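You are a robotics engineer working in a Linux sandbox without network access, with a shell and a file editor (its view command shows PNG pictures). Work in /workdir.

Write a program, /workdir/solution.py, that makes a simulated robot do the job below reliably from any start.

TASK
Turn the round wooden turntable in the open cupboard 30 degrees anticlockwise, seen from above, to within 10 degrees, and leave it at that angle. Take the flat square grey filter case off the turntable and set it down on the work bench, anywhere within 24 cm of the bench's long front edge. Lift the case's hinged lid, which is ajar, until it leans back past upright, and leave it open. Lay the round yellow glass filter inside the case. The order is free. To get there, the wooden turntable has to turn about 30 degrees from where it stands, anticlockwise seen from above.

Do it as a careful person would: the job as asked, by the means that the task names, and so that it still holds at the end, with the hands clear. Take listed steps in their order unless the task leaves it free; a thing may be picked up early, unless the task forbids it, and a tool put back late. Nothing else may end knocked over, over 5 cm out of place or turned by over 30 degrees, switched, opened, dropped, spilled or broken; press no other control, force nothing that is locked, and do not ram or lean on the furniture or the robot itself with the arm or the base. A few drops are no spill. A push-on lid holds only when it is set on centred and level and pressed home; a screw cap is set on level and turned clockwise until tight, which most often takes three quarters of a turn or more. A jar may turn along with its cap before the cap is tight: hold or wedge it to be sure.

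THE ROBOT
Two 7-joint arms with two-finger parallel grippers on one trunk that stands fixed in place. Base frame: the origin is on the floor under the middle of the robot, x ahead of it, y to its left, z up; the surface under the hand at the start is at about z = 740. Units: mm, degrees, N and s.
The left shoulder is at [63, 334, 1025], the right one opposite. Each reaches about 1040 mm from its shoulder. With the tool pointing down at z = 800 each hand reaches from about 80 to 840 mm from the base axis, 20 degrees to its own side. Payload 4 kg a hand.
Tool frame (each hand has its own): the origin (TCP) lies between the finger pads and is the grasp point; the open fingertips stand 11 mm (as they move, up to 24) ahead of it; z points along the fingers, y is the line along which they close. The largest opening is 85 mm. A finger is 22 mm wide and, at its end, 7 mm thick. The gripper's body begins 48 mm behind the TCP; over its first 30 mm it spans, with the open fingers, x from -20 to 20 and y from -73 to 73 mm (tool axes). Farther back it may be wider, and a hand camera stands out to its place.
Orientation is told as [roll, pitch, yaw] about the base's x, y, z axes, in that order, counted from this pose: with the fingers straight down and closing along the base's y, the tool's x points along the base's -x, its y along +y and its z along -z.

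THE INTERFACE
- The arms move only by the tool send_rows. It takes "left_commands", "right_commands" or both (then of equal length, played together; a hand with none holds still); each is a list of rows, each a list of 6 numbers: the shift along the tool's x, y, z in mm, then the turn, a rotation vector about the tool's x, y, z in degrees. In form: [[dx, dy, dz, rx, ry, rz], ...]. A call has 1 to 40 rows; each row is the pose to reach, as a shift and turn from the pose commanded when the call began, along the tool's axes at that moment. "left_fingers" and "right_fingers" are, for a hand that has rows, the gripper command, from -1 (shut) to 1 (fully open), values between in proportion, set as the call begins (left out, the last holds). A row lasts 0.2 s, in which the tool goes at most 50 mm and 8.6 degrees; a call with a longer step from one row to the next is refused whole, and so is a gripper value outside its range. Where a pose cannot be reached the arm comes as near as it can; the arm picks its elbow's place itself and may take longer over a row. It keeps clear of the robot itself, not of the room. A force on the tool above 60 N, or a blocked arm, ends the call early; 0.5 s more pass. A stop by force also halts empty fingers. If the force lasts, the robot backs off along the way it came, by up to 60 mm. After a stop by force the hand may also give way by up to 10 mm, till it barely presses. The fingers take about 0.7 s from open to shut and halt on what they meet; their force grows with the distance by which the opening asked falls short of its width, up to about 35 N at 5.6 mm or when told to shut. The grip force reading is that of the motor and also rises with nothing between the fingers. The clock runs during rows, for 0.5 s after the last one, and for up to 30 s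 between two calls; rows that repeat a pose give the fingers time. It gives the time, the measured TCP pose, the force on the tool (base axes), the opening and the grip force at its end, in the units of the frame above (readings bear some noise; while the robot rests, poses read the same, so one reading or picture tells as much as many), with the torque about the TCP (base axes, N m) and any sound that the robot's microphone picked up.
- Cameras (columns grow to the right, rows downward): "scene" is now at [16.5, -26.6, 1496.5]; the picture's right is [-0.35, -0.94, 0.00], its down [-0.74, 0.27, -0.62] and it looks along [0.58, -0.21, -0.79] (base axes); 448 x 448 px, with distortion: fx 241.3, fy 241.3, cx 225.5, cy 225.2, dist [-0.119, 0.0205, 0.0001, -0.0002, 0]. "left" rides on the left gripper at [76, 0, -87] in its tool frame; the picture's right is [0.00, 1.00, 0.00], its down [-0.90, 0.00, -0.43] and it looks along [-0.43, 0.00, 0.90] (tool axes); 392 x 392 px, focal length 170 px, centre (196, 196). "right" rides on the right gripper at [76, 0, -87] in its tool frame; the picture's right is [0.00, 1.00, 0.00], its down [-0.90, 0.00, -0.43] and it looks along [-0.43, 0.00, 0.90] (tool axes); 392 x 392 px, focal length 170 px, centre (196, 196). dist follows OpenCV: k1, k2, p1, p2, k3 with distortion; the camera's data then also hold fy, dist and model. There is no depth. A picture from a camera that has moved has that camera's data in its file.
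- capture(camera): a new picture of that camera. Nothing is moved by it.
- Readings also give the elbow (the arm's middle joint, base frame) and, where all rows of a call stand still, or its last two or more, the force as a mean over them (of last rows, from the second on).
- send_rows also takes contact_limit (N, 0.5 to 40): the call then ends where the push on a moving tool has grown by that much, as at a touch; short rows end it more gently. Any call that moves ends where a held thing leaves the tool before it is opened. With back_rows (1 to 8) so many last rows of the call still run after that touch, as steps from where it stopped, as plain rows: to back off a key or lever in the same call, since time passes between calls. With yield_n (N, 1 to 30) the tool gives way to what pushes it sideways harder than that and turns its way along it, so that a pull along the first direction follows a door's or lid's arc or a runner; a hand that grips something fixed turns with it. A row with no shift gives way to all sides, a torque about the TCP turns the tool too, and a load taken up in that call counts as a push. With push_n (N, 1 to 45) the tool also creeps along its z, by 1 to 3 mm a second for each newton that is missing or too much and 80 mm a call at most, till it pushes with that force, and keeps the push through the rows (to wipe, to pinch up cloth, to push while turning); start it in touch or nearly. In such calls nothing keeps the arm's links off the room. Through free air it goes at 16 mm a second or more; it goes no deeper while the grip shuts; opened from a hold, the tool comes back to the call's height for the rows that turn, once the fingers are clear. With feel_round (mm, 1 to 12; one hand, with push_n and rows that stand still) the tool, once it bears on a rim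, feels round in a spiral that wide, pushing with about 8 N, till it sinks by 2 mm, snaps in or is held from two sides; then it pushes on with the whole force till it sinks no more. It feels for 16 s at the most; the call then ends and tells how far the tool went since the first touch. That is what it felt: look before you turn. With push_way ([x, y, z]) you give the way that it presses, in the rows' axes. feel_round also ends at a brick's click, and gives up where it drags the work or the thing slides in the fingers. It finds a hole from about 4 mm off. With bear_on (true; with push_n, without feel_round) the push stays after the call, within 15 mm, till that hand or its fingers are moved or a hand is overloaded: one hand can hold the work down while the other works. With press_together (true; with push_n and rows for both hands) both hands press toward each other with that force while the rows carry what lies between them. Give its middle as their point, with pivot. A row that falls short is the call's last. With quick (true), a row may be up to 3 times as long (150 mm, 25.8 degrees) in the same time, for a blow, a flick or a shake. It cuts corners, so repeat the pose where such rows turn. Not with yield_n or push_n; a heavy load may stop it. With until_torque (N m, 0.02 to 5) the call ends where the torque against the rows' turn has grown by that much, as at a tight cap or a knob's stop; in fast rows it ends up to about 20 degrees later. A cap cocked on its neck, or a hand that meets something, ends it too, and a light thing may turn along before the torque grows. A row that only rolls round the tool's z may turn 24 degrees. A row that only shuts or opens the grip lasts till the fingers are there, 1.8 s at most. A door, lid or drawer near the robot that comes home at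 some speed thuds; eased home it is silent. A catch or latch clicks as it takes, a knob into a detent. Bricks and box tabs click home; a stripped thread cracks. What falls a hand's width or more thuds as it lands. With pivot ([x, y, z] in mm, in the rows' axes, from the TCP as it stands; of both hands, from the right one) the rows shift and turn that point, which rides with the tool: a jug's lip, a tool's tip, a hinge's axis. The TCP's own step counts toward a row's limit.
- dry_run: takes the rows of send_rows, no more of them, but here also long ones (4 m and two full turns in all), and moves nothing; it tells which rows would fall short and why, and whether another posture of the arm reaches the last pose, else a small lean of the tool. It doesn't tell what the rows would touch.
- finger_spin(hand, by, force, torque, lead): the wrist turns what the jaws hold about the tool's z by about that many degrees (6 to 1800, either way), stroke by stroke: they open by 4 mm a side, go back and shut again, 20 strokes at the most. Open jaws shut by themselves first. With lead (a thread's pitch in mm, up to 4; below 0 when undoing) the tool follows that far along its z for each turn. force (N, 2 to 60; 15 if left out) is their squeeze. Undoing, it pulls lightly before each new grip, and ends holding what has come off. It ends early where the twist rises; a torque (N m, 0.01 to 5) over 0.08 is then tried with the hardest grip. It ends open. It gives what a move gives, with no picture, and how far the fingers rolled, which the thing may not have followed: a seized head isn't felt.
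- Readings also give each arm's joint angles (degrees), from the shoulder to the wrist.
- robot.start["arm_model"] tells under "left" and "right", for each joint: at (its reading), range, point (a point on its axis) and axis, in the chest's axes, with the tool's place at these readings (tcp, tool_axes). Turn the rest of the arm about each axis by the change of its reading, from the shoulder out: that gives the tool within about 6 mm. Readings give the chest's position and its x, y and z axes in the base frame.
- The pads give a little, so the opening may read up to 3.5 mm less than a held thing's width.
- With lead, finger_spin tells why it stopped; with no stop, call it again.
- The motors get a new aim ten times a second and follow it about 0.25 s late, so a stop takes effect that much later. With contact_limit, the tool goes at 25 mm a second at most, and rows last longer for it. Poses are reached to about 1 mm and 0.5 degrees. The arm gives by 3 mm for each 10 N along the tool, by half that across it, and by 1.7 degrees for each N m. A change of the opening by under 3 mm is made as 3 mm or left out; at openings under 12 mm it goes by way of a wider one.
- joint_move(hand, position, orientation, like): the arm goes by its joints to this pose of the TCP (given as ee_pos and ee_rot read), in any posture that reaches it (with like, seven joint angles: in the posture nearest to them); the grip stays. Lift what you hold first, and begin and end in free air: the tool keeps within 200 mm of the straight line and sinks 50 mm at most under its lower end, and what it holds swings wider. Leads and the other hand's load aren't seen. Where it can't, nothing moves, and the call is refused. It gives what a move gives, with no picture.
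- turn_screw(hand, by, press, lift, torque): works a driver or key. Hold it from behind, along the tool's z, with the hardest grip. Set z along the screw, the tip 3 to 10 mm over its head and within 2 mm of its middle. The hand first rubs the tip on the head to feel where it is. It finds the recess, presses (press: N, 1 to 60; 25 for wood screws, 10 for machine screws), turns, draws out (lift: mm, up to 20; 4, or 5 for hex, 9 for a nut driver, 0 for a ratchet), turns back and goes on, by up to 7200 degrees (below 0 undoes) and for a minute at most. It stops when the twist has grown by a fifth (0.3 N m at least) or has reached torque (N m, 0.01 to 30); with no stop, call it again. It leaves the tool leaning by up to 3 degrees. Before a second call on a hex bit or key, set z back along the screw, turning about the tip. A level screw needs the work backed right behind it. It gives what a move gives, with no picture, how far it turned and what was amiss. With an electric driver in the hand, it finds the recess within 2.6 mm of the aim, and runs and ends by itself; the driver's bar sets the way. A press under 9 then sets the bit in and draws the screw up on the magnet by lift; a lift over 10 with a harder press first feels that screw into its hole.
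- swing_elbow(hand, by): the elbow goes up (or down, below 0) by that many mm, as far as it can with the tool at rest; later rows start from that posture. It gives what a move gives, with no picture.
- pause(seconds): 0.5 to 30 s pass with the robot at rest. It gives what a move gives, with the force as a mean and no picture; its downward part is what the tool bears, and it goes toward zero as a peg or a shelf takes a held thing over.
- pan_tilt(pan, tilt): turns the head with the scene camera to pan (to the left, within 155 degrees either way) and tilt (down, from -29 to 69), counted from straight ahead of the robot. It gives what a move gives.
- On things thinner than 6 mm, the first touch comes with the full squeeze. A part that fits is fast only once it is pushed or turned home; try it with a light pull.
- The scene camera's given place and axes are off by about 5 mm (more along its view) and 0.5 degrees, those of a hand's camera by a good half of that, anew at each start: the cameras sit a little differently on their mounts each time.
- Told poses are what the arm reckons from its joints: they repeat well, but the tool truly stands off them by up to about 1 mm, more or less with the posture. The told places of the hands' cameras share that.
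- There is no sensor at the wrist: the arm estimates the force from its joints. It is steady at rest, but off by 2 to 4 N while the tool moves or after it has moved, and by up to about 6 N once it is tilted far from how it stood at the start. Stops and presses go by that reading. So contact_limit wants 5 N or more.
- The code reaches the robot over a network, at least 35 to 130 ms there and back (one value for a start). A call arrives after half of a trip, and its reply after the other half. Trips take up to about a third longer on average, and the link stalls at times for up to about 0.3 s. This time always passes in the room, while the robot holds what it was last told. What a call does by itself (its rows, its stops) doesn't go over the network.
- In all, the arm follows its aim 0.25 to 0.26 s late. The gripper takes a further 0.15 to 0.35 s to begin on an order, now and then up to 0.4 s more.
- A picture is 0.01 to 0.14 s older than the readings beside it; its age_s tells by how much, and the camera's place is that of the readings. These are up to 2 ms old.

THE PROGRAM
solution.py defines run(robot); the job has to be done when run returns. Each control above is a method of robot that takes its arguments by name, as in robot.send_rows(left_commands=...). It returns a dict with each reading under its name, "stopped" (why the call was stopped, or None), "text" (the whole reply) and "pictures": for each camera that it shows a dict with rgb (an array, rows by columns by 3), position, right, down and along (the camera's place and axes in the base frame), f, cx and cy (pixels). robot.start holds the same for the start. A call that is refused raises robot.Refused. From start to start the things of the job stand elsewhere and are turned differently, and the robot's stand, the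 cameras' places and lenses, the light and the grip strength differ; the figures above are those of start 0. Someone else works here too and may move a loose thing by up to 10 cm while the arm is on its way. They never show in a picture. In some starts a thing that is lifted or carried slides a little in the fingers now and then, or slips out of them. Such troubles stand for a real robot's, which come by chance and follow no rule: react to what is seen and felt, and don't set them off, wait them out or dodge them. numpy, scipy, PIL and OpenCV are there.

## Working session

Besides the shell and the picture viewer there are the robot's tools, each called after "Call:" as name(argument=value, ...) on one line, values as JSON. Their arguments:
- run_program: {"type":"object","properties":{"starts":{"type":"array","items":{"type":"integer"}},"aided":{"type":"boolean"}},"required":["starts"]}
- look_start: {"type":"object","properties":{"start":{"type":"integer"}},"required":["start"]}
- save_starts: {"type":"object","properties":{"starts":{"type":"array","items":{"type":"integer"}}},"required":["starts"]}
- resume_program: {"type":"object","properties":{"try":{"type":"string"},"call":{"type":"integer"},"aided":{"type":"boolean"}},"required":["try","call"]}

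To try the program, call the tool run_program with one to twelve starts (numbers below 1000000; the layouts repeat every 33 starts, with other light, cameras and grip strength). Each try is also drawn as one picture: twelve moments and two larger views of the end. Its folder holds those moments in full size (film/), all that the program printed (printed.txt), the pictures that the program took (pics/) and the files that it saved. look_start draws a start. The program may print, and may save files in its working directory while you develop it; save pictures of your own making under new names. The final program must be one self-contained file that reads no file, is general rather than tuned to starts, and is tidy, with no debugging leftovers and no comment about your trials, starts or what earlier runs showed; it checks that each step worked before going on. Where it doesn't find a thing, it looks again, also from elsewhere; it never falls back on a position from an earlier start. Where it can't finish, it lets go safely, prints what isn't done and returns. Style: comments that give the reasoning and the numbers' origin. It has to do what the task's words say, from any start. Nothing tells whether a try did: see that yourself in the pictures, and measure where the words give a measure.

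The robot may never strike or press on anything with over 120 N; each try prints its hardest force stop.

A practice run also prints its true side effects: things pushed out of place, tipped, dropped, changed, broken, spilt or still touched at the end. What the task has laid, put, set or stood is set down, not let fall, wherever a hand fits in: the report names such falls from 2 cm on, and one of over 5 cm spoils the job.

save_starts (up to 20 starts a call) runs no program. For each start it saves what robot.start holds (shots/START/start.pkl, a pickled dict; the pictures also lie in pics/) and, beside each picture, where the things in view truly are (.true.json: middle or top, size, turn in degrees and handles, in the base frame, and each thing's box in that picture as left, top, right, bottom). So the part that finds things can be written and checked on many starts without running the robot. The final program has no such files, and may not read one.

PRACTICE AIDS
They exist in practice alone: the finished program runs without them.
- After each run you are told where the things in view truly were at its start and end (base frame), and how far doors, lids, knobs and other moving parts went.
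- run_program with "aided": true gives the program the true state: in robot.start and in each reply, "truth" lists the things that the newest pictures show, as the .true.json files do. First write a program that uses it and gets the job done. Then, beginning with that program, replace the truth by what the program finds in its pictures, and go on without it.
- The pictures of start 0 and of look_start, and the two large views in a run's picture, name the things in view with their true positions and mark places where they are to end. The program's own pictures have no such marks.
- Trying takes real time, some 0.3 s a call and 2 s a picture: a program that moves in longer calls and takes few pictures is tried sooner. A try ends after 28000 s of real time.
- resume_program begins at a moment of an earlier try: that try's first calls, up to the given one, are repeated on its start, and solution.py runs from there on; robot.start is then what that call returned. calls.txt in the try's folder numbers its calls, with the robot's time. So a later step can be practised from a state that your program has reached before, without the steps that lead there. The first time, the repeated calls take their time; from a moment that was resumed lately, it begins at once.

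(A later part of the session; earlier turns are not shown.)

```bash
cd /workdir && sed -n 850,1270p solution.py
```

```text
        for _ in range(3):      # the first touch may be that of a drooping edge
            self.feel([pose.shifted(-5 * UP)], step=4, contact_limit=5)
            if self.pose.p[2] - pose.p[2] < 3 or self.gap < 1:
                break
        return self.pose.p[2] - pose.p[2]

    def withdraw(self, gap, distance, ceiling=np.inf):
        """Let go and back out along the fingers, which is how they came in."""
        self.grip(gap)
        self.feel([self.pose.backed(distance * k / 5, ceiling) for k in range(1, 6)])


# ---------------------------------------------------------------------------------------
# Ways for the tool, the most natural first
# ---------------------------------------------------------------------------------------

APPROACH = 75.0         # fingers come in and go out along their length from this far back
CASE_NEAR = 45.0        # from here the fingertips have 15 mm to go to the tray
RIM_GAP = 45.0          # 12 mm of play above and below the turntable
WALL_GAP = 14.0         # the inner finger has to pass between the tray's wall and the lid's tab
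LID_GAP = 24.0          # the lower finger has to pass between the lid and the tray
TAB_GAP = 38.0          # 7 mm of play on either side of the tab
ROLL_OVER = TRAY_HALF + HINGE[2] - HINGE[0]     # how far the case gets in rolling over its hinge side
TRAY_GAP = 70.0         # frees the filter and, set corner to corner, stays off the tray's walls
FILTER_GRIP = tip_lead(2 * FILTER_RADIUS) + 2   # TCP height for fingertips 2 mm over the bench
FILTER_LOAD = np.array([[x, 0, FILTER_GRIP - 16, 20] for x in (-20, 20)])   # as in finger_balls
CARRY_HEIGHTS = (30.0, 70.0, 170.0)     # just over the tray's wall, over low things, over everything
# Shifts over the bench, by about one and two filter widths, that may bring a thing out of a corner.
SLIDES = np.concatenate([length * heading(np.arange(0, 360, 15)) for length in (60, 120)])


def rim_ways(top, angle):
    """Pinch the rim where it overhangs the shelf, with a level hand, and go round with it.

    The stroke is centred near azimuth 180, the rim's frontmost point, and the hand points
    about straight into the cupboard half way through it.
    """
    for middle, skew, roll in itertools.product((190, 200, 180, 210, 170, 220, 160), (0, 15), (-90, 90)):
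        rim = top + (TABLE_RADIUS - 2) * heading(middle - angle / 2) - TABLE_THICK / 2 * UP
        pinch = pointing(rim, skew - angle / 2, 0, roll)
        swing = arc(pinch, UP, top, angle)
        yield [pinch.backed(APPROACH), pinch, *swing, swing[-1].backed(APPROACH)]


def case_ways(case, way_out):
    """Pinch a wall of the tray under the ajar lid, since the case is wider than the hand opens.

    The fingers slope in over a corner: just steeply enough for the wrist to stay off the
    bench, 4 mm clear of the crossing wall, until their tips are 1.5 mm over the tray's floor.
    """
    dip, over = 29.0, 4.0
    depth = (TRAY_HIGH + over * np.cos(np.radians(dip)) - WALL - 1.5) / np.sin(np.radians(dip))
    for azimuth, wall in ((180, Y), (180, -Y), (90, X), (-90, X)):
        corner = wall * (TRAY_HALF - WALL / 2) - heading(azimuth) * (TRAY_HALF - WALL) + TRAY_HIGH * UP
        pinch = case.pose @ pointing(corner, azimuth, dip)
        pinch = pinch.shifted(pinch.R @ [PAD_HALF + over, 0, depth - tip_lead(0)])
        near, lifted = pinch.backed(CASE_NEAR), pinch.shifted(15 * UP)
        before = near.backed(45, ceiling=near.p[2])     # level, or the camera meets the cupboard's top
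        yield [before.shifted(way_out / 2), before, near, pinch, lifted, lifted.shifted(way_out)]


def case_load(case, tool):
    """Balls, as in finger_balls, over the corners of the held tray and of its lid."""
    corners = [frame.place([x, y, z]) for y in (-30, 30)
               for frame, x, z in ((case.pose, -30, 7), (case.pose, 30, 7), (case.lid_pose, 80, 0))]
    return np.c_[tool.local(np.array(corners)), np.full(len(corners), 25)]


def carry_ways(start, goal, grasp):
    """Carry the case level, and low as early as there is room: a slip is then a short fall.

    Where the hand has to swing past straight ahead, it does so early, before the elbow folds up.
    """
    turn, down = spin_vector(goal.R @ start.R.T), goal @ grasp
    for high, share, aside, early in itertools.product(CARRY_HEIGHTS, (0.05, 0.35), (0, -90), (0, 0.5)):
        place = np.r_[(start.p + share * (goal.p - start.p) + aside * Y)[:2], BENCH_Z + high]
        vias = [Pose(place, spin(part * turn) @ start.R) for part in (share, share + early)]
        track = subdivided([start, *vias, goal.shifted(high * UP), goal.shifted(25 * UP)], 75, 24)
        yield [*(pose @ grasp for pose in track), down, down.backed(APPROACH)]


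def tab_ways(case, dips=(90, 65)):
    """Pinch the lid's tab by its sides from above, which can be done whichever way the case faces.

    Each way leads from a look at the whole case, with the fingers higher than a lens is tall,
    down in front of the tab and to the pinch.
    """
    lid = case.lid_pose
    # An upturned case has its tab flat on the bench, where only upright fingers get at it.
    for dip, turn in [(90, 0)] if case.upturned else itertools.product(dips, (180, 0)):
        hand = pointing(lid.place(LID_LONG * X), case.facing + turn, dip)
        # The square at the pads' end lies over the tab and just reaches the lid's edge.
        out = lid.R[:, 0] * (PAD_HALF * np.abs(lid.R[:, 0] @ hand.R).sum() - 1)
        pinch = hand.shifted(out).backed(tip_lead(TAB_WIDE) - (WALL - 1 if case.upturned else PAD_HALF))
        front = pinch.shifted(10 * lid.R[:, 0])
        lookout = Pose(np.r_[case.pose.p[:2], pinch.p[2]], pinch.R).backed(115).shifted(-40 * pinch.R[:, 0])
        yield [lookout, front.backed(45), front, pinch]


def drag_tracks(case, goal):
    """Tracks on which the case is dragged to a goal, or to where it rolls over onto it."""
    start, end = case.pose, goal.pose
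    if case.upturned:
        end = lying_case(goal.pose.place(-ROLL_OVER * X), goal.facing + 180, None).pose
    turn = spin_vector(end.R @ start.R.T)
    slides = sorted(SLIDES, key=lambda slide: norm(slide) + norm(start.p + slide - end.p))
    return [[start, start.turned(share * turn, start.p).shifted(slide), end]
            for slide, share in itertools.product(slides, (0.5, 0, 1))]


def drag_way(case, track, approach):
    grasp = case.pose.inverse() @ approach[-1]
    drag = [pose @ grasp for pose in subdivided(track, 30, 12)]
    return approach + drag + righting_way(replace(case, pose=track[-1]), drag[-1])


def righting_way(case, pinch):
    """With the tab held, raise a lid that is down, or stand an upturned case on its hinge side."""
    angle = case.lid - 90 if case.upturned else max(LID_AJAR + 5 - case.lid, 0)
    swing = arc(pinch, -case.lid_pose.R[:, 1], case.lid_pose.p, angle)
    return [*swing, swing[-1].backed(APPROACH)]


def rolled(pose, case, angle):
    """Poses on the way as the case rolls about its lower back edge, forward if the angle is above 0."""
    return arc(pose, case.pose.R[:, 1], case.pose.place(-TRAY_HALF * X), angle)


def rolling_ways(case):
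    """Take the case by its tab while it stands on its hinge side, and let it down to lie as given."""
    for _, *way in tab_ways(case, (45, 65)):
        standing = [rolled(pose, case, -90)[-1] for pose in way]
        yield [*standing, *rolled(standing[-1], case, 90), *righting_way(case, way[-1])]


def push_ways(start, end, radius, high):
    """Push a thing by its middle, with the fingertips at a height and the hand leaning where there is room.

    The fingers come down well behind it if they can; the shortest run-up leaves them 10 mm.
    """
    along = unit((end - start) * [1, 1, 0])
    azimuths = sorted(range(-180, 180, 45), key=abs)
    for run_up, dip, azimuth, roll in itertools.product((45, 33, 21), (75, 62, 48), azimuths, (180, 0)):
        first, last = (pointing([x, y, BENCH_Z + high], azimuth, dip, roll).backed(tip_lead(0))
                       for x, y, _ in (start - (radius + run_up) * along, end - (radius + PAD_HALF) * along))
        yield [first.backed(APPROACH), first, last, last.backed(APPROACH)]


def lid_ways(case):
    """Pinch the lid's free edge beside the tab and swing it about the hinge."""
    lid = case.lid_pose
    for skew, side, roll in itertools.product((0, 25, 45), (1, -1), (-90, 90)):
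        pinch = lid @ pointing([LID_LONG - 12, 31 * side, 0], 180 + skew * side, 0, roll * side).backed(12)
        swing = arc(pinch, -lid.R[:, 1], lid.p, LID_GOAL - case.lid)
        yield [pinch.backed(APPROACH), pinch, *swing[::2], swing[-1].backed(APPROACH)]


def tray_ways(case):
    """Bring the filter in low over a front corner of the tray.

    The fingers stand toward the tray's corners, where there is room to open them, and the
    camera leads, so that it sees the whole tray past the filter before the last stretch.
    """
    for azimuth in (case.facing + 135, case.facing - 135):
        down = pointing(case.pose.p + (WALL + FILTER_GRIP) * UP, azimuth, 90)
        over = down.backed(CARRY_HEIGHTS[0] - WALL)
        yield [over.shifted(-85 * heading(azimuth)), over, down, down.backed(100)]


def filter_carries(start, case, heights):
    """Tracks that lead past the lid to the front of the tray, each with its way on from there."""
    _, lid = case_solids(case)
    for high, way in itertools.product(heights, tray_ways(case)):
        front = way[0].backed(high - CARRY_HEIGHTS[0])
        track = [start.backed(front.p[2] - start.p[2]), front]
        room = lid(np.array([pose.p for pose in subdivided(track, 10, 90)]))
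        if room.min() >= min(room[0], 48):      # the fingers' backs are 39 mm from the TCP
            yield track, way


def filter_ways(place, case):
    """Take the filter from above by its rim, in a posture that also leads into the tray."""
    tips = finger_balls(FULL_GAP)[:, :3]
    for high, turn in itertools.product(CARRY_HEIGHTS, (135, -135, 180, 90, -90, 45, -45)):
        take = pointing(place + FILTER_GRIP * UP, case.facing + turn, 90)
        if all(part(take.place(tips)).min() > PAD_HALF for part in case_solids(case)):
            for track, way in filter_carries(take, case, [high]):
                yield [take.backed(100), take, *track, *way]


def look_ways(place, azimuth):
    """Look down on a place on the bench, past the fingers, at a slant that shows a lid's angle."""
    for (dip, back), turn in itertools.product(((50, 120), (75, 200)), (35, -35, 70, -70, 0, 125, -125, 180)):
        aim = pointing(place + 20 * UP, azimuth + turn, dip)
        yield [aim.shifted(aim.R @ [-35, 0, -back])]


# ---------------------------------------------------------------------------------------
# The job
# ---------------------------------------------------------------------------------------

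# Least scores that count as "found", each about midway between true and false fits.
PADS_FIT, TABLE_FIT, GRAIN_FIT, FILTER_FIT = 1.0, 0.7, 8.0, 0.5
CASE_FIT, CASE_SEARCH_FIT = 0.52, 0.62      # a wide search turns up better false fits
EDGE_ON_FIT = 0.4                           # seen along its lid, the case is half behind the fingers
ATTEMPTS = 6
OBSTACLES = ["clutter", "filter", "cupboard"]       # for the case on the bench


class Job:
    """The steps of the task, and what has been seen so far.

    Each step begins and ends with a look, so that it can simply be run again after Trouble.
    """

    def __init__(self, robot):
        self.robot = robot
        self.room = Room(bench=[lambda points: points[..., 2] - BENCH_Z],
                         robot=[drum(np.array([0, 0, 1600]), 70, 900),          # the head's post
                                drum(np.array([60, -330, 1080]), 70, 400)])     # the right shoulder
        self.arm, self.idle_arm = Arm(robot, "right", self.room), Arm(robot, "left", self.room)
        self.mount = self.edge = self.top = self.case = self.filter = None
        self.first_grain, self.turned = None, 0.0
        self.fallen = False     # the case slipped, and has not been set down since

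    # ----- looking

    def note_table(self, top):
        self.top = top
        self.room.update(turntable=[drum(top, TABLE_RADIUS, 33)], cupboard=cupboard_solids(upright(top, 0)))

    def note_case(self, case):
        self.case = case
        self.room["case"] = case_solids(case)

    def note_filter(self, place):
        self.filter = place
        self.room["filter"] = [drum(place + FILTER_THICK * UP, FILTER_RADIUS, FILTER_THICK)]

    @property
    def case_in_cupboard(self):
        return self.case is None or self.case.pose.p[2] > BENCH_Z + TABLE_OVER_BENCH / 2

    def hand_view(self):
        return View(self.robot.capture(camera="right")["pictures"]["right"], self.arm.pose @ self.mount)

    def head_views(self):
        for pan, tilt in ((-10, 50), (-35, 45), (20, 55)):      # bench and cupboard; then right and left
            self.robot.pan_tilt(pan=pan, tilt=tilt)
            yield View(self.robot.capture(camera="scene")["pictures"]["scene"])

    def view_from(self, ways):
        """Go to the first of some viewpoints that the arm can take, and look."""
        if not any(norm(way[0].p - self.arm.pose.p) < 8 for way in ways):
            self.arm.travel(self.arm.plan(ways, FULL_GAP, enough=25))
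        return self.hand_view()

    def bench_places(self):
        """Places that, with 180 mm round each, cover the bench in the right arm's reach."""
        return list(grid(self.edge + np.array([130, 380]), [-300, -50, 200], BENCH_Z).reshape(-1, 3))

    def survey(self):
        """Swing both arms out of the head's view and take stock of the room."""
        start = self.robot.start
        views = [View(start["pictures"][side]) for side in ("left", "right")]
        mounts = [camera_mount(views[1], Arm(self.robot, "right", self.room).pose)]
        for arm, azimuth in ((self.idle_arm, 50), (self.arm, -15)):
            shoulder = arm.kinematics.points[0]
            arm.follow(arc(arm.pose, UP, shoulder, azimuth - azimuth_of(arm.pose.p - shoulder)))
        self.room["idle arm"] = self.idle_arm.solids()
        views.append(View(self.robot.capture(camera="right")["pictures"]["right"]))
        self.mount, fit = max(mounts + [camera_mount(views[2], self.arm.pose)], key=itemgetter(1))
        if fit < PADS_FIT:
            raise Trouble("the hand's camera does not show the finger pads")
        edges = [edge for edge in map(find_bench_edge, views) if edge]
        if not edges:
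            raise Trouble("the bench's edge is not to be seen")
        self.edge = np.median(edges)
        for view in self.head_views():
            top, fit = find_turntable(view)
            if fit > TABLE_FIT:
                break
        else:
            raise Trouble("the turntable is not to be seen")
        self.note_table(top)
        middle = np.array([self.edge + 200, 0, BENCH_Z])
        place, fit = max((find_filter(view, middle, 350) for view in views), key=itemgetter(1))
        if fit > FILTER_FIT:
            self.note_filter(place)
        # From the edge to the cupboard, and half again as high as the tallest lens.
        self.room["clutter"] = [clutter_solid(views, np.array([self.edge + 15, -650, BENCH_Z + 4]),
                                              np.array([top[0] - 160, 450, BENCH_Z + 150]), place)]

    def look_at_table(self, for_case):
        """See where the turntable stands and how far it has turned; True if the case is on it."""
        measured = False
        # From just outside the cupboard, with all of the turntable in the picture above the fingers.
        for offset, azimuth, dip in (([-250, 20, 90], 0, 30), ([-240, -40, 130], 15, 42)):
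            view = self.view_from([[pointing(self.top + offset, azimuth, dip)]])
            top, fit = fit_turntable(view, self.top, 20)
            if fit < TABLE_FIT:
                continue
            self.note_table(top)
            found = for_case and self.spot_case(view, top, TABLE_RADIUS - 10)
            grain, fit = grain_direction(view, top, self.case if found else None)
            if fit < GRAIN_FIT:
                continue
            if self.first_grain is None:
                self.first_grain = grain
            # The grain repeats every half turn; the hand's own strokes tell which half it is.
            self.turned += wrap(grain - self.first_grain - self.turned, 180)
            measured = True
            if found or not for_case:
                return found
        if not measured:
            raise Trouble("the turntable's rim and grain cannot be made out")
        return False

    def spot_case(self, view, middle, radius):
        """Search a view for the case, lying round about a place; True if it is there."""
        steps = np.arange(-radius, radius, 6.0)
        places = (middle + grid(steps, steps, 0)).reshape(-1, 3)
        sight = self.room.distance(np.linspace(places, view.pose.p, 12), ["cupboard"])
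        # Its middle cannot lie at the very edge of the bench or in a wall, nor show through one.
        places = places[(norm(places - middle) < radius) & (sight.min(axis=0) > 0)
                        & (np.minimum(places[:, 0] - self.edge, sight[0]) > TRAY_HALF / 2)]
        if not len(places):
            return False
        expected = self.case if self.case and norm(self.case.pose.p - middle) < radius else None
        lid = self.case.lid if self.case else LID_AJAR
        case, fit = search_case(view, places, [lid], expected)
        unmoved = expected and norm(case.pose.p - expected.pose.p) < 10
        if fit < (CASE_FIT if unmoved else CASE_SEARCH_FIT) or abs(case.lid - lid) > 15:
            # After a fall it may lie upside down, or with its lid at any angle.
            case, fit = search_case(view, places, [None, *range(5, 130, 20)], case)
            if fit < CASE_SEARCH_FIT:
                return False
        self.note_case(case)
        return True

    def look_for_case(self, place, azimuth):
        place = np.r_[place[:2], BENCH_Z]
        with suppress(NoRoom):
            return self.spot_case(self.view_from(list(look_ways(place, azimuth))), place, 180)
        return False

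    def find_case(self):
        """Look for the case where it should be, then where it would have fallen, then all over."""
        if self.case_in_cupboard and self.look_at_table(for_case=True):
            return
        looks = [(place, 0) for place in self.bench_places()]
        if self.case:
            ground = np.minimum(self.case.pose.p, [self.top[0] - TABLE_RADIUS - TRAY_HALF, np.inf, np.inf])
            looks.sort(key=lambda look: norm(look[0] - ground))
            looks[:0] = [(ground, self.case.facing + side) for side in (180, 90)]
        for place, azimuth in looks:
            if self.look_for_case(place, azimuth):
                if norm((self.case.pose.p - place)[:2]) > 70:       # so far out, it may show only in part
                    self.look_for_case(self.case.pose.p, self.case.facing + 180)
                return
        if self.case_in_cupboard or not self.look_at_table(for_case=True):
            raise Trouble("the case is nowhere to be seen")

    def confirm_case(self, within, least_fit=CASE_FIT):
        """A closer look on the way in; gives the case if it still is where it was."""
        case, fit = fit_case(self.hand_view(), self.case)
        if fit < least_fit or norm(case.pose.p - self.case.pose.p) > within:
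            raise Trouble("the case is no longer where it was")
        return case

    def find_filter(self):
        """Look for the filter from the head, and failing that with the hand, place by place."""
        def views():
            yield from self.head_views()
            for place in ([] if self.filter is None else [self.filter]) + self.bench_places():
                with suppress(NoRoom):
                    yield self.view_from(list(look_ways(place, 0)))

        if not any(self.spot_filter(view, np.array([self.edge + 150, -50, BENCH_Z]), 400) for view in views()):
            raise Trouble("the yellow filter is nowhere to be seen")

    def spot_filter(self, view, near, reach):
        """Search a view for the filter round about a place; True if it is there."""
        place, _ = find_filter(view, np.r_[near[:2], BENCH_Z + ON_FLOOR], reach)
        # Where it shows tells how high it lies, and with that height its place comes out exactly.
        place, fit = find_filter(view, np.r_[place[:2], BENCH_Z + self.case.seat(place)], 20)
        if fit > FILTER_FIT:
            self.note_filter(place)
        return fit > FILTER_FIT

    # ----- the turntable

    def turn_table(self, goal):
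        """Turn the turntable stroke by stroke until it stands `goal` degrees from where it began."""
        arm = self.arm
        for _ in range(8):
            rest = goal - self.turned
            if abs(rest) < TURN_SLACK:
                return
            angle = rest / np.ceil(abs(rest) / 36)      # more would bring the wrist to the doors
            ways = (way for way in rim_ways(self.top, angle)
                    if self.room.distance(way[1].backed(-12).p, ["case"]) > PAD_HALF + 18)
            plan = arm.plan(ways, RIM_GAP, ["turntable", "case"])
            arm.travel(plan)
            try:
                arm.follow([plan.way[1]], step=5, contact_limit=10)
                arm.grip(0)
                arm.expect_grip(TABLE_THICK, "the turntable's rim")
                arm.follow(arc(arm.pose, UP, self.top, angle))
                self.turned += angle
            finally:
                arm.withdraw(RIM_GAP, APPROACH)
            self.look_at_table(for_case=self.case_in_cupboard)
        raise Trouble(f"the turntable stands at {self.turned:.0f} degrees")

    def set_table(self):
        self.look_at_table(for_case=self.case_in_cupboard)
        self.turn_table(TURN_GOAL)

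    # ----- the case
```

```bash
cd /workdir && sed -n 1270,1680p solution.py
```

```text
    def case_in_strip(self):
        depth = self.case.pose.p[0] - self.edge
        reach = self.case.half_depth + 8        # the edge is known to 8 mm
        return not (self.case_in_cupboard or self.case.upturned) and reach < depth < STRIP_DEPTH - reach

    def plan_taking(self, case):
        # Out of the cupboard: straight back, until the case is well clear of the turntable.
        way_out = (self.top[0] - 250 - case.pose.p[0]) * X if self.case_in_cupboard else 15 * UP
        return self.arm.plan(case_ways(case, way_out), WALL_GAP, ["turntable", "bench"])

    def handy_angle(self):
        """The turntable's angle at which the hand gets at the case: if it can be, the final one."""
        offset, options = self.case.pose.p - self.top, []
        for angle in [TURN_GOAL, self.turned, *sorted(range(-150, 180, 15), key=abs)]:
            pose = self.case.pose.turned((angle - self.turned) * UP, self.top)
            # A case that overhangs the rim stays at the open front, away from the cupboard's walls.
            if norm(offset) > TABLE_RADIUS - 50 and pose.p[0] > self.case.pose.p[0] + 10:
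                continue
            plan = self.plan_taking(replace(self.case, pose=pose))
            options.append((plan.spare if plan else 0, angle))
            if plan and plan.spare >= 12:
                break
        return max(options, key=itemgetter(0))[1]

    def can_reach_into(self, case, spare):
        plan = self.arm.plan(tray_ways(case), TRAY_GAP, ["bench", "filter"], enough=spare)
        return plan is not None and plan.spare >= spare

    def workable(self, case, spare):
        """Whether the arm can reach into a case that stands so, and open it, with room to spare."""
        if case.lid < LID_ENOUGH:
            plan = self.plan_opening(case)
            if plan is None or plan.spare < spare:
                return False
        return self.can_reach_into(case, spare)

    def case_stands_well(self):
        with self.room.without("case"):
            return self.case_in_strip() and self.case.lid > LID_LEAST and self.workable(self.case, 0)

    def goals(self, can_bring=lambda goal: True):
        """Free places in the front strip, with facings, at which the rest of the job can be done."""
        case = replace(self.case, lid=max(self.case.lid, LID_AJAR))
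        if self.case_in_strip() and self.workable(case, 0):
            yield case
        # Sideways on, the lid is opened most easily; facing left, it is also out of the filter's way.
        facings = sorted(range(-180, 180, 15), key=lambda facing: abs(abs(facing) - 90) + 20 * (facing < 0))
        stands = [replace(case, pose=upright([self.edge, 0, BENCH_Z], facing)) for facing in facings]
        # The arm is most nimble a little inside its shoulder. Deep in the strip the elbow stays
        # off its stop, so the case's far corner comes 26 mm short of the strip's far side.
        for y in sorted(range(-560, 200, 30), key=lambda y: abs(y + 260)):
            row = [replace(stand, pose=stand.pose.shifted([STRIP_DEPTH - 26 - stand.half_depth, y, 0]))
                   for stand in stands]
            # The open lid reaches 96 mm out from the case's middle.
            if self.room.distance(row[0].pose.p[None], OBSTACLES) > 105 and self.can_reach_into(row[0], 8):
                yield from (goal for goal in row if can_bring(goal) and self.workable(goal, 4))

    def plan_carrying(self, taking, grasp, load):
        """A goal for the case, and a plan that goes on from its taking to there in rows alone."""
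        def can_set_down(goal):
            down = goal.pose @ grasp
            plan = self.arm.plan([[down, down.backed(APPROACH)]], WALL_GAP, ["bench"], load)
            return plan and plan.spare > 10

        for goal in itertools.islice(self.goals(can_set_down), 20):
            carries = carry_ways(taking[-1] @ grasp.inverse(), goal.pose, grasp)
            plan = self.arm.plan((taking + carry for carry in carries), WALL_GAP, ["turntable", "bench"], load, 10)
            if plan:
                return goal, plan
        raise Trouble("there is no free place for the case")

    def free_tracks(self, tracks):
        """Those tracks of the case over the bench on which it keeps clear, or gets clear soonest."""
        rim, found = oblong(-TRAY_HALF, TRAY_HALF, TRAY_HALF, TRAY_HIGH / 2, 10)[:, 0], []
        for track in tracks:
            points = np.array([pose.place(rim) for pose in [track[0], *subdivided(track, 12, 10)]])
            # How far its outline reaches into a margin of 10 mm round other things, pose by pose.
            crowding = np.maximum(10 - self.room.distance(points, OBSTACLES), 0).sum(axis=1)
            if np.diff(crowding).max() < 1 and crowding[-1] == 0:
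                found.append((track, crowding.sum()))
        least = min((crowding for _, crowding in found), default=0)
        return [track for track, crowding in found if crowding <= 1.25 * least + 1]

    def plan_dragging(self, case):
        """A goal for a case on the bench, and a plan that brings it there by its tab; or no plan."""
        approaches = [way for way in tab_ways(case) if self.arm.plan([way], TAB_GAP, ["bench"])]

        def can_end_there(goal):
            return abs(round(goal.facing)) == 90 and (not case.upturned or self.plan_rolling(goal))

        for goal in itertools.islice(self.goals(can_end_there), 8 if approaches else 0):
            pairs = itertools.product(self.free_tracks(drag_tracks(case, goal))[:24], approaches)
            plan = self.arm.plan((drag_way(case, *pair) for pair in pairs), TAB_GAP, ["bench"], enough=5)
            if plan:
                return goal, plan
        return None, None

    def plan_rolling(self, goal):
        return self.arm.plan(rolling_ways(replace(goal, lid=LID_DOWN)), TAB_GAP, ["bench"])

    def straighten_case(self):
        """Put a case that has fallen or been moved to rights by its tab; False if that cannot be had."""
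        seen = self.case
        # A shut case looks much the same from behind, and an upturned one from all four sides,
        # so the fingers feel where the tab is.
        for turn in (0, 180, 90, -90)[:4 if seen.upturned else 2 if seen.lid < 2 * LID_DOWN else 1]:
            case = replace(seen, pose=seen.pose.turned(turn * UP, seen.pose.p))
            with self.room.without("case"):
                goal, plan = self.plan_dragging(case)
            if plan:
                self.arm.travel(plan)
                self.note_case(case)
                self.note_case(self.confirm_case(12))
                approach = [self.case.lid_pose @ case.lid_pose.inverse() @ pose for pose in plan.way[1:4]]
                if self.lead_by_tab(approach + plan.way[4:]):
                    break
        else:
            self.note_case(seen)
            return False
        if case.upturned:       # the wrist can only turn it half way over in one grip
            self.note_case(Case(rolled(goal.pose, goal, -90)[-1], LID_DOWN))
            with self.room.without("case"):
                plan = self.plan_rolling(goal)
            self.arm.travel(plan)
            if not self.lead_by_tab(plan.way):
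                raise Trouble("the fingers do not find the tab of the case that they stood up")
        self.note_case(goal)
        return True

    def lead_by_tab(self, way):
        """Pinch the tab and follow the rest of a way with it; False if the fingers find no tab."""
        arm = self.arm
        above, front, pinch, *track, _ = way
        try:
            arm.follow([above])
            arm.follow([front], step=5, contact_limit=10)
            arm.feel([pinch], step=3, contact_limit=6)
            if self.case.upturned:
                arm.lower(pinch)
            arm.grip(0)
            if not arm.holds(TAB_WIDE):
                return False
            arm.follow(track, step=15)
            return True
        finally:
            arm.withdraw(TAB_GAP, APPROACH)

    def push(self, ways):
        """Push the case or the filter with shut fingers; False if there is no way to."""
        ways = (way for way in ways if self.arm.plan([way[:2]], 0, ["bench"]))
        plan = self.arm.plan(ways, 0, ["bench", "case", "filter"], enough=3)
        if plan:
            self.arm.travel(plan)
            self.arm.feel(plan.way[1:-1], step=5, contact_limit=8)
            self.arm.withdraw(0, APPROACH)
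        return plan is not None

    def sweep_case(self):
        """Push a case that the hand cannot get hold of out into the open; False if that cannot be had."""
        pose = self.case.pose
        gain = self.room.distance(pose.p + SLIDES, OBSTACLES) - self.room.distance(pose.p[None], OBSTACLES)
        for _, end in self.free_tracks([pose, pose.shifted(SLIDES[k])] for k in np.argsort(-gain) if gain[k] > 15):
            if self.push(push_ways(pose.p, end.p, TRAY_HALF, TRAY_HIGH / 2)):
                self.note_case(replace(self.case, pose=end))
                return True
        return False

    def fetch_case(self):
        arm = self.arm
        self.find_case()
        for remedy in (self.straighten_case, self.sweep_case, self.straighten_case):
            if self.case_in_cupboard or self.case_stands_well():
                break
            if remedy():
                self.find_case()
        if self.case.lid < LID_LEAST:
            raise Trouble("the case lies upside down" if self.case.upturned else "the case's lid is down")
        stands_well = self.case_stands_well()
        with self.room.without("case"):
            if stands_well and not (self.fallen and self.plan_taking(self.case)):
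                return
            angle = self.handy_angle() if self.case_in_cupboard else self.turned
        self.turn_table(angle)
        with self.room.without("case"):
            taking = self.plan_taking(self.case)
            if taking is None:
                raise NoRoom
            grasp = self.case.pose.inverse() @ taking.way[3]
            load = case_load(self.case, taking.way[3])
            goal, plan = self.plan_carrying(taking.way, grasp, load)
        _, before, _, pinch, lifted, *carry, down, _ = plan.way
        arm.travel(plan)
        try:
            arm.follow([before], step=15)
            self.take_case(grasp)
            self.room.pop("case")
            arm.follow([arm.pose.shifted(lifted.p - pinch.p)], step=5)
            arm.follow(carry, step=20)
            arm.lower(down)
            arm.expect_grip(WALL, "the tray's wall")
            self.fallen = False
            self.note_case(goal)
        finally:
            if "case" not in self.room:
                self.break_off_carry(grasp, load)
            arm.withdraw(WALL_GAP, APPROACH, ceiling=before.p[2])
        self.find_case()
        if not self.case_in_strip():
            raise Trouble("the case does not stand in the bench's front strip")

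    def take_case(self, grasp):
        """Close in with a look before each stretch, and pinch the wall.

        Small shifts are the looks' own error and are followed; after a larger one the way is planned anew.
        """
        arm = self.arm
        for within, back in ((10, CASE_NEAR), (4, 0)):
            self.note_case(self.confirm_case(within))
            arm.follow([(self.case.pose @ grasp).backed(back)], step=5, contact_limit=10)
        self.confirm_case(4)
        arm.grip(0)
        arm.expect_grip(WALL, "the tray's wall")

    def break_off_carry(self, grasp, load):
        """Set the case down if it is still held; either way it is to be looked for under the hand."""
        self.fallen = not self.arm.holds(WALL)
        if not self.fallen:
            self.put_down((self.arm.pose @ grasp.inverse()).p, load)
        held = self.arm.pose @ grasp.inverse()
        height = self.top[2] if norm((held.p - self.top)[:2]) < TABLE_RADIUS else BENCH_Z
        self.note_case(replace(self.case, pose=upright([*held.p[:2], height], azimuth_of(held.R[:, 0]))))

    def put_down(self, underside, load):
        """Let a load that cannot go where it should down on the nearest free spot of the bench."""
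        arm = self.arm
        spots = grid(self.edge + np.arange(80, 500, 40), np.arange(-560, 300, 40), BENCH_Z).reshape(-1, 3)
        spots = spots[self.room.distance(spots, set(self.room) - {"bench"}) > 90]    # the case's corners: 66 mm
        for shift in sorted(spots - underside, key=norm):
            above = arm.pose.shifted(shift * [1, 1, 0])
            if arm.can_follow([above, arm.pose.shifted(shift)], ["bench", "turntable"], load):
                arm.feel([above])
                break
        arm.lower(arm.pose.shifted((BENCH_Z - underside[2]) * UP))

    # ----- the lid

    def plan_opening(self, case):
        # Under an ajar lid the lower knuckle is 5 to 15 mm off the bench, by the hand's skew.
        return self.arm.plan(lid_ways(case), LID_GAP, ["case"], enough=8)

    def open_lid(self):
        arm = self.arm
        self.fetch_case()
        if self.case.lid > LID_ENOUGH:
            return
        plan, hinge = self.plan_opening(self.case), self.case.lid_pose
        arm.travel(plan)
        self.confirm_case(10, EDGE_ON_FIT)
        try:
            arm.follow([plan.way[1]], step=5, contact_limit=10)
            self.confirm_case(10, EDGE_ON_FIT)
            arm.grip(0)
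            arm.expect_grip(WALL, "the lid")
            arm.follow(arc(arm.pose, -hinge.R[:, 1], hinge.p, LID_GOAL - self.case.lid))
            self.note_case(replace(self.case, lid=LID_GOAL))
        finally:
            arm.withdraw(LID_GAP, APPROACH)
        self.find_case()
        if self.case.lid < LID_ENOUGH:
            raise Trouble(f"the lid stands at {self.case.lid:.0f} degrees")

    # ----- the filter

    def spot_filter_at_case(self):
        """With the case in view: whether the filter shows in it, on it or beside it."""
        return self.spot_filter(self.hand_view(), self.case.pose.p, 2 * TRAY_HALF)

    def filter_inside(self):
        return self.filter[2] == BENCH_Z + ON_FLOOR

    def plan_filter(self, place):
        if self.case.seat(place):
            return None
        return self.arm.plan(filter_ways(place, self.case), FULL_GAP, ["bench", "case", "filter"], FILTER_LOAD, 5)

    def free_filter(self):
        """Push a filter that hangs into the tray in, and any other to where it can be gripped."""
        start = np.r_[self.filter[:2], BENCH_Z]
        high = 4 + (TRAY_HIGH if self.case.seat(start) else 0)      # for the fingertips: half way up its rim
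        if np.abs(self.case.pose.local(start)[:2]).max() < TRAY_HALF - WALL:
            return self.push(push_ways(start, self.case.pose.p, FILTER_RADIUS, high))
        for slide in sorted(SLIDES, key=lambda slide: -self.room.distance(start + 60 * unit(slide), ["case"])):
            end = start + slide
            room = self.room.distance(np.linspace(start, end, 12), ["case", "clutter"])
            if (room.min() >= min(room[0], FILTER_RADIUS + 5) and end[0] > self.edge + 50
                    and self.plan_filter(end) and self.push(push_ways(start, end, FILTER_RADIUS, high))):
                return True
        return False

    def lay_filter(self):
        arm = self.arm
        self.open_lid()
        if not self.spot_filter_at_case():
            self.find_filter()
        if self.filter_inside():
            return
        take = self.reach_filter()
        try:
            self.take_filter(take)
            self.place_filter()
        except Trouble:
            if arm.holds(2 * FILTER_RADIUS):
                self.put_down(arm.pose.p - FILTER_GRIP * UP, FILTER_LOAD)
            raise
        finally:
            arm.withdraw(max(arm.gap, TRAY_GAP), 100)
        self.find_case()
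        if not (self.case_in_strip() and self.case.lid > LID_ENOUGH):
            raise Trouble("the case no longer stands open in its place")
        if not (self.spot_filter_at_case() and self.filter_inside()):
            raise Trouble("the filter does not lie on the tray's floor")

    def reach_filter(self):
        """Go over the filter, planning anew until a look from there bears the plan out; gives the grip."""
        for _ in range(4):
            expected, plan = self.filter, self.plan_filter(self.filter)
            if plan is None and self.free_filter():
                raise Trouble("the filter lay where it could not be gripped, and was pushed")
            self.arm.travel(plan)
            if not self.spot_filter(self.hand_view(), expected, 130):
                raise Trouble("the filter is not under the hand")
            if norm(self.filter - expected) < 5:
                return plan.way[1]
        raise Trouble("the looks do not agree on where the filter lies")

    def take_filter(self, take):
        """Come down with a look after each stretch, and grip the rim."""
        arm = self.arm
        for back in (30, 0):
            arm.follow([take.backed(back)], step=5, contact_limit=10)
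            # The open fingers have 11 mm to spare on either side.
            if not self.spot_filter(self.hand_view(), self.filter, 40) or norm((self.filter - take.p)[:2]) > 5:
                raise Trouble("the filter is no longer where it was")
            take = Pose(self.filter + FILTER_GRIP * UP, take.R)
        arm.grip(0)
        arm.expect_grip(2 * FILTER_RADIUS, "the filter")

    def carry_filter(self, heights):
        """Lift the filter and bring it in front of the tray; gives the way on from there."""
        arm = self.arm
        for track, way in filter_carries(arm.pose, self.case, heights):
            if arm.can_follow(track + way, ["bench", "case", "filter"], FILTER_LOAD):
                arm.follow(track[:1], step=8)
                arm.follow(track[1:], step=20)
                arm.expect_grip(2 * FILTER_RADIUS, "the filter")
                return way
        raise NoRoom

    def place_filter(self):
        """Carry the filter to the case, see where that stands now, and let the filter down into it."""
        arm, heights = self.arm, list(CARRY_HEIGHTS)
        for _ in range(4):
            way, expected = self.carry_filter(heights), self.case.pose.p
            seen = self.spot_case(self.hand_view(), expected, 120)
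            if seen and norm(self.case.pose.p - expected) < 10:
                break
            heights.sort(reverse=not seen)      # from higher up more is in view
        else:
            raise Trouble("the case is no longer where it was")
        front, over, down, _ = (pose.shifted(self.case.pose.p - expected) for pose in way)
        arm.follow([front, over], step=20)
        if arm.lower(down) > (TRAY_HIGH - WALL) / 2:
            arm.follow([over])
            raise Trouble("the filter does not go down to the tray's floor")

    def stand_clear(self):
        above = np.array([self.edge + 130, -250, BENCH_Z + 280])
        turns = sorted(range(-180, 180, 45), key=lambda turn: -heading(turn) @ self.arm.pose.R[:, 0])
        self.arm.travel(self.arm.plan([[pointing(above, turn, 80)] for turn in turns], FULL_GAP, enough=25))


def attempt(robot, name, step):
    for _ in range(ATTEMPTS):
        try:
            step()
            return True
        except (Trouble, robot.Refused) as trouble:
            print(f"{name}: {trouble}")
    return False


def run(robot):
    job = Job(robot)
    # Each step with the one that has to be done before it.
    steps = [("looking round", job.survey, None),
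             ("setting the case on the bench", job.fetch_case, job.survey),
             ("turning the turntable", job.set_table, job.survey),
             ("opening the lid", job.open_lid, job.fetch_case),
             ("laying the filter in the case", job.lay_filter, job.open_lid),
             ("standing clear", job.stand_clear, job.survey)]
    done = [None]
    for name, step, before in steps:
        if before in done and attempt(robot, name, step):
            done.append(step)
    undone = [name for name, step, _ in steps if step not in done]
    print("Not done: " + ", ".join(undone) if undone else
          f"Done: turntable at {job.turned:.0f} degrees, lid at {job.case.lid:.0f} degrees.")
```

```bash
cd /workdir && cp solution.py dev/final_candidate_1.py && md5sum solution.py && tail -3 solution.py
```

```text
d5726ad23b1b02119f546f2e87a5c6fd  solution.py
    undone = [name for name, step, _ in steps if step not in done]
    print("Not done: " + ", ".join(undone) if undone else
          f"Done: turntable at {job.turned:.0f} degrees, lid at {job.case.lid:.0f} degrees.")
```

Call:
run_program(starts=[172,176,179,180,181,188,196,197,165,168,174,190])

```text
start 172: the program ran to its end; ended at 246 s after 104 calls; force stops 0; side effects: none; picture: runs/038_start172/film.png
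truly, at the start (base frame, mm): wooden turntable middle [910.0, -240.0, 973.0], turned to -0.0 degrees (shut 0.0, open 360.0); grey filter case middle [834.0, -135.0, 990.0], turned -135.0 degrees; bench front strip top [315.0, -50.0, 740.0], turned -90.0 degrees; grey filter case lid middle [838.0, -138.0, 1020.0], turned to 24.6 degrees (shut 0.0, open 125.0); yellow filter middle [346.0, 39.0, 743.0], turned 44.0 degrees; grey filter case top [835.0, -135.0, 986.0], turned -135.0 degrees; wide-angle lens front cap middle [482.0, 18.0, 841.0], turned -70.0 degrees; wide-angle lens focus ring middle [482.0, 18.0, 804.0], turned to 0.0 degrees (shut 0.0, open 120.0); wide-angle lens middle [482.0, 18.0, 792.0], turned -70.0 degrees; reportage lens front cap middle [572.0, -50.0, 829.0], turned -82.0 degrees
truly, at the end (base frame, mm): wooden turntable middle [910.0, -240.0, 973.0], turned to 30.9 degrees (shut 0.0, open 360.0); grey filter case middle [356.0, -258.0, 747.0], turned -180.0 degrees; bench front strip top [315.0, -50.0, 740.0], turned -90.0 degrees; grey filter case lid middle [357.0, -331.0, 798.0], turned to 118.0 degrees (shut 0.0, open 125.0); yellow filter middle [357.0, -259.0, 747.0], turned 44.0 degrees; grey filter case top [356.0, -259.0, 743.0], turned -180.0 degrees; ultra-wide lens front cap middle [480.0, -120.0, 799.0], turned -115.0 degrees; ultra-wide lens focus ring middle [480.0, -120.0, 787.0], turned to 0.0 degrees (shut 0.0, open 120.0); ultra-wide lens middle [480.0, -120.0, 771.0], turned -115.0 degrees; ultra-wide lens aperture ring middle [480.0, -120.0, 760.0], turned to 0.0 degrees (shut 0.0, open 51.0); wide-angle lens front cap middle [482.0, 18.0, 841.0], turned -70.0 degrees; reportage lens front cap middle [572.0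, -50.0, 829.0], turned -82.0 degrees; wide-angle lens focus ring middle [482.0, 18.0, 804.0], turned to 0.0 degrees (shut 0.0, open 120.0); wide-angle lens middle [482.0, 18.0, 792.0], turned -70.0 degrees; reportage lens focus ring middle [572.0, -50.0, 799.0], turned to 0.0 degrees (shut 0.0, open 120.0); reportage lens middle [572.0, -50.0, 786.0], turned -82.0 degrees
truly, parts that move: wooden turntable turns from 0 (shut) to 360 (open) degrees: -0 at the start, -0 to 30.9 on the way, 30.9 at the end; grey filter case lid turns from 0 (shut) to 125 (open) degrees: 24.6 at the start, 24 to 118.2 on the way, 118 at the end; wide-angle lens focus ring turns from 0 (shut) to 120 (open) degrees: 0 at the start, 0 to 0 on the way, 0 at the end; cupboard wing latch turns from 0 (shut) to 90 (open) degrees: 90 at the start, 90 to 90 on the way, 90 at the end; right cupboard door turns from 0 (shut) to 128 (open) degrees: 128 at the start, 128 to 128 on the way, 128 at the end; portrait lens focus ring turns from 0 (shut) to 120 (open) degrees: 0 at the start, 0 to 0 on the way, 0 at the end; left cupboard door turns from 0 (shut) to 125 (open) degrees: 0 at the start, 0 to 0 on the way, 0 at the end; macro lens aperture ring turns from 0 (shut) to 60 (open) degrees: 0 at the start, 0 to 0 on the way, 0 at the end
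Done: turntable at 31 degrees, lid at 121 degrees.

start 176: the program ran to its end; ended at 538 s after 158 calls; force stops 0; side effects: none; picture: runs/038_start176/film.png
truly, at the start (base frame, mm): wooden turntable middle [910.0, -240.0, 973.0], turned to -0.0 degrees (shut 0.0, open 360.0); grey filter case middle [834.0, -134.0, 990.0], turned -135.0 degrees; bench front strip top [315.0, -50.0, 740.0], turned -90.0 degrees; grey filter case lid middle [838.0, -138.0, 1020.0], turned to 24.6 degrees (shut 0.0, open 125.0); yellow filter middle [282.0, 70.0, 743.0], turned 23.0 degrees; grey filter case top [835.0, -135.0, 986.0], turned -135.0 degrees; wide-angle lens front cap middle [482.0, 18.0, 841.0], turned -70.0 degrees; wide-angle lens focus ring middle [482.0, 18.0, 804.0], turned to 0.0 degrees (shut 0.0, open 120.0); wide-angle lens middle [482.0, 18.0, 792.0], turned -70.0 degrees
truly, at the end (base frame, mm): wooden turntable middle [910.0, -240.0, 973.0], turned to 29.2 degrees (shut 0.0, open 360.0); grey filter case middle [355.0, -261.0, 747.0], turned -180.0 degrees; bench front strip top [315.0, -50.0, 740.0], turned -90.0 degrees; grey filter case lid middle [356.0, -334.0, 798.0], turned to 117.8 degrees (shut 0.0, open 125.0); yellow filter middle [358.0, -266.0, 747.0], turned 20.0 degrees; grey filter case top [355.0, -262.0, 743.0], turned -180.0 degrees; ultra-wide lens front cap middle [480.0, -120.0, 799.0], turned -115.0 degrees; ultra-wide lens focus ring middle [480.0, -120.0, 787.0], turned to 0.0 degrees (shut 0.0, open 120.0); ultra-wide lens middle [480.0, -120.0, 771.0], turned -115.0 degrees; ultra-wide lens aperture ring middle [480.0, -120.0, 760.0], turned to 0.0 degrees (shut 0.0, open 51.0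); wide-angle lens front cap middle [482.0, 18.0, 841.0], turned -70.0 degrees; reportage lens front cap middle [572.0, -50.0, 829.0], turned -82.0 degrees; wide-angle lens focus ring middle [482.0, 18.0, 804.0], turned to 0.0 degrees (shut 0.0, open 120.0); wide-angle lens middle [482.0, 18.0, 792.0], turned -70.0 degrees; reportage lens focus ring middle [572.0, -50.0, 799.0], turned to 0.0 degrees (shut 0.0, open 120.0); reportage lens middle [572.0, -50.0, 786.0], turned -82.0 degrees
truly, parts that move: wooden turntable turns from 0 (shut) to 360 (open) degrees: -0 at the start, -0 to 29.2 on the way, 29.2 at the end; grey filter case lid turns from 0 (shut) to 125 (open) degrees: 24.6 at the start, 24.6 to 117.8 on the way, 117.8 at the end; wide-angle lens focus ring turns from 0 (shut) to 120 (open) degrees: 0 at the start, 0 to 0 on the way, 0 at the end; cupboard wing latch turns from 0 (shut) to 90 (open) degrees: 90 at the start, 90 to 90 on the way, 90 at the end; right cupboard door turns from 0 (shut) to 128 (open) degrees: 128 at the start, 128 to 128 on the way, 128 at the end; telephoto lens aperture ring turns from 0 (shut) to 51 (open) degrees: 0 at the start, 0 to 0 on the way, 0 at the end; portrait lens focus ring turns from 0 (shut) to 120 (open) degrees: 0 at the start, 0 to 0 on the way, 0 at the end; telephoto lens focus ring turns from 0 (shut) to 120 (open) degrees: 0 at the start, 0 to 0 on the way, 0 at the end
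setting the case on the bench: stopped in row 5 (right hand): the held thing left the tool; the commanded pose is now the measured one
opening the lid: the case is no longer where it was
laying the filter in the case: stopped in row 6 (right hand): the held thing left the tool; the commanded pose is now the measured one
Done: turntable at 29 degrees, lid at 120 degrees.

start 179: the program ran to its end; ended at 286 s after 131 calls; force stops 0; side effects: none; picture: runs/038_start179/film.png
truly, at the start (base frame, mm): wooden turntable middle [910.0, -190.0, 973.0], turned to -0.0 degrees (shut 0.0, open 360.0); grey filter case middle [822.0, -103.0, 990.0], turned -81.0 degrees; bench front strip top [315.0, 0.0, 740.0], turned -90.0 degrees; grey filter case lid middle [827.0, -103.0, 1020.0], turned to 24.6 degrees (shut 0.0, open 125.0); yellow filter middle [327.0, 82.0, 743.0], turned -137.0 degrees; grey filter case top [823.0, -103.0, 986.0], turned -81.0 degrees; wide-angle lens front cap middle [482.0, 68.0, 841.0], turned -70.0 degrees; cupboard wing latch middle [540.0, -545.0, 1172.0], turned to 90.0 degrees (shut 0.0, open 90.0); wide-angle lens focus ring middle [482.0, 68.0, 804.0], turned to 0.0 degrees (shut 0.0, open 120.0); wide-angle lens middle [482.0, 68.0, 792.0], turned -70.0 degrees; reportage lens front cap middle [572.0, 0.0, 829.0], turned -82.0 degrees
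truly, at the end (base frame, mm): wooden turntable middle [910.0, -190.0, 973.0], turned to 29.1 degrees (shut 0.0, open 360.0); grey filter case middle [357.0, -262.0, 747.0], turned 180.0 degrees; bench front strip top [315.0, 0.0, 740.0], turned -90.0 degrees; grey filter case lid middle [356.0, -336.0, 797.0], turned to 118.6 degrees (shut 0.0, open 125.0); yellow filter middle [356.0, -263.0, 747.0], turned -136.0 degrees; grey filter case top [357.0, -263.0, 743.0], turned 180.0 degrees; ultra-wide lens front cap middle [480.0, -70.0, 799.0], turned -115.0 degrees; ultra-wide lens focus ring middle [480.0, -70.0, 787.0], turned to 0.0 degrees (shut 0.0, open 120.0); ultra-wide lens middle [480.0, -70.0, 771.0], turned -115.0 degrees; ultra-wide lens aperture ring middle [480.0, -70.0, 760.0], turned to 0.0 degrees (shut 0.0, open 51.0); right cupboard door middle [646.0, -455.0, 990.0], turned to 128.0 degrees (shut 0.0, open 128.0); wide-angle lens front cap middle [482.0, 68.0, 841.0], turned -70.0 degrees; reportage lens front cap middle [572.0, 0.0, 829.0], turned -82.0 degrees; wide-angle lens focus ring middle [482.0, 68.0, 804.0], turned to 0.0 degrees (shut 0.0, open 120.0); reportage lens focus ring middle [572.0, 0.0, 799.0], turned to 0.0 degrees (shut 0.0, open 120.0); wide-angle lens middle [482.0, 68.0, 792.0], turned -70.0 degrees
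truly, parts that move: wooden turntable turns from 0 (shut) to 360 (open) degrees: -0 at the start, -0 to 29.1 on the way, 29.1 at the end; grey filter case lid turns from 0 (shut) to 125 (open) degrees: 24.6 at the start, 14 to 118.6 on the way, 118.6 at the end; cupboard wing latch turns from 0 (shut) to 90 (open) degrees: 90 at the start, 90 to 90 on the way, 90 at the end; wide-angle lens focus ring turns from 0 (shut) to 120 (open) degrees: 0 at the start, 0 to 0 on the way, 0 at the end; right cupboard door turns from 0 (shut) to 128 (open) degrees: 128 at the start, 128 to 128 on the way, 128 at the end; telephoto lens aperture ring turns from 0 (shut) to 51 (open) degrees: 0 at the start, 0 to 0 on the way, 0 at the end; telephoto lens focus ring turns from 0 (shut) to 120 (open) degrees: 0 at the start, 0 to 0 on the way, 0 at the end; portrait lens focus ring turns from 0 (shut) to 120 (open) degrees: 0 at the start, 0 to 0 on the way, 0 at the end
setting the case on the bench: stopped in row 6 (right hand): the held thing left the tool; the commanded pose is now the measured one
Done: turntable at 29 degrees, lid at 122 degrees.

start 180: the program ran to its end; ended at 236 s after 101 calls; force stops 0; side effects: none; picture: runs/038_start180/film.png
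truly, at the start (base frame, mm): wooden turntable middle [910.0, -190.0, 973.0], turned to -0.0 degrees (shut 0.0, open 360.0); grey filter case middle [854.0, -118.0, 990.0], turned -72.0 degrees; bench front strip top [315.0, 0.0, 740.0], turned -90.0 degrees; grey filter case lid middle [859.0, -117.0, 1020.0], turned to 24.6 degrees (shut 0.0, open 125.0); yellow filter middle [321.0, 82.0, 743.0], turned -117.0 degrees; grey filter case top [855.0, -118.0, 986.0], turned -72.0 degrees; cupboard wing latch middle [540.0, -545.0, 1172.0], turned to 90.0 degrees (shut 0.0, open 90.0); wide-angle lens front cap middle [482.0, 68.0, 841.0], turned -70.0 degrees; right cupboard door middle [646.0, -455.0, 990.0], turned to 128.0 degrees (shut 0.0, open 128.0); wide-angle lens focus ring middle [482.0, 68.0, 804.0], turned to 0.0 degrees (shut 0.0, open 120.0); wide-angle lens middle [482.0, 68.0, 792.0], turned -70.0 degrees; reportage lens front cap middle [572.0, 0.0, 829.0], turned -82.0 degrees
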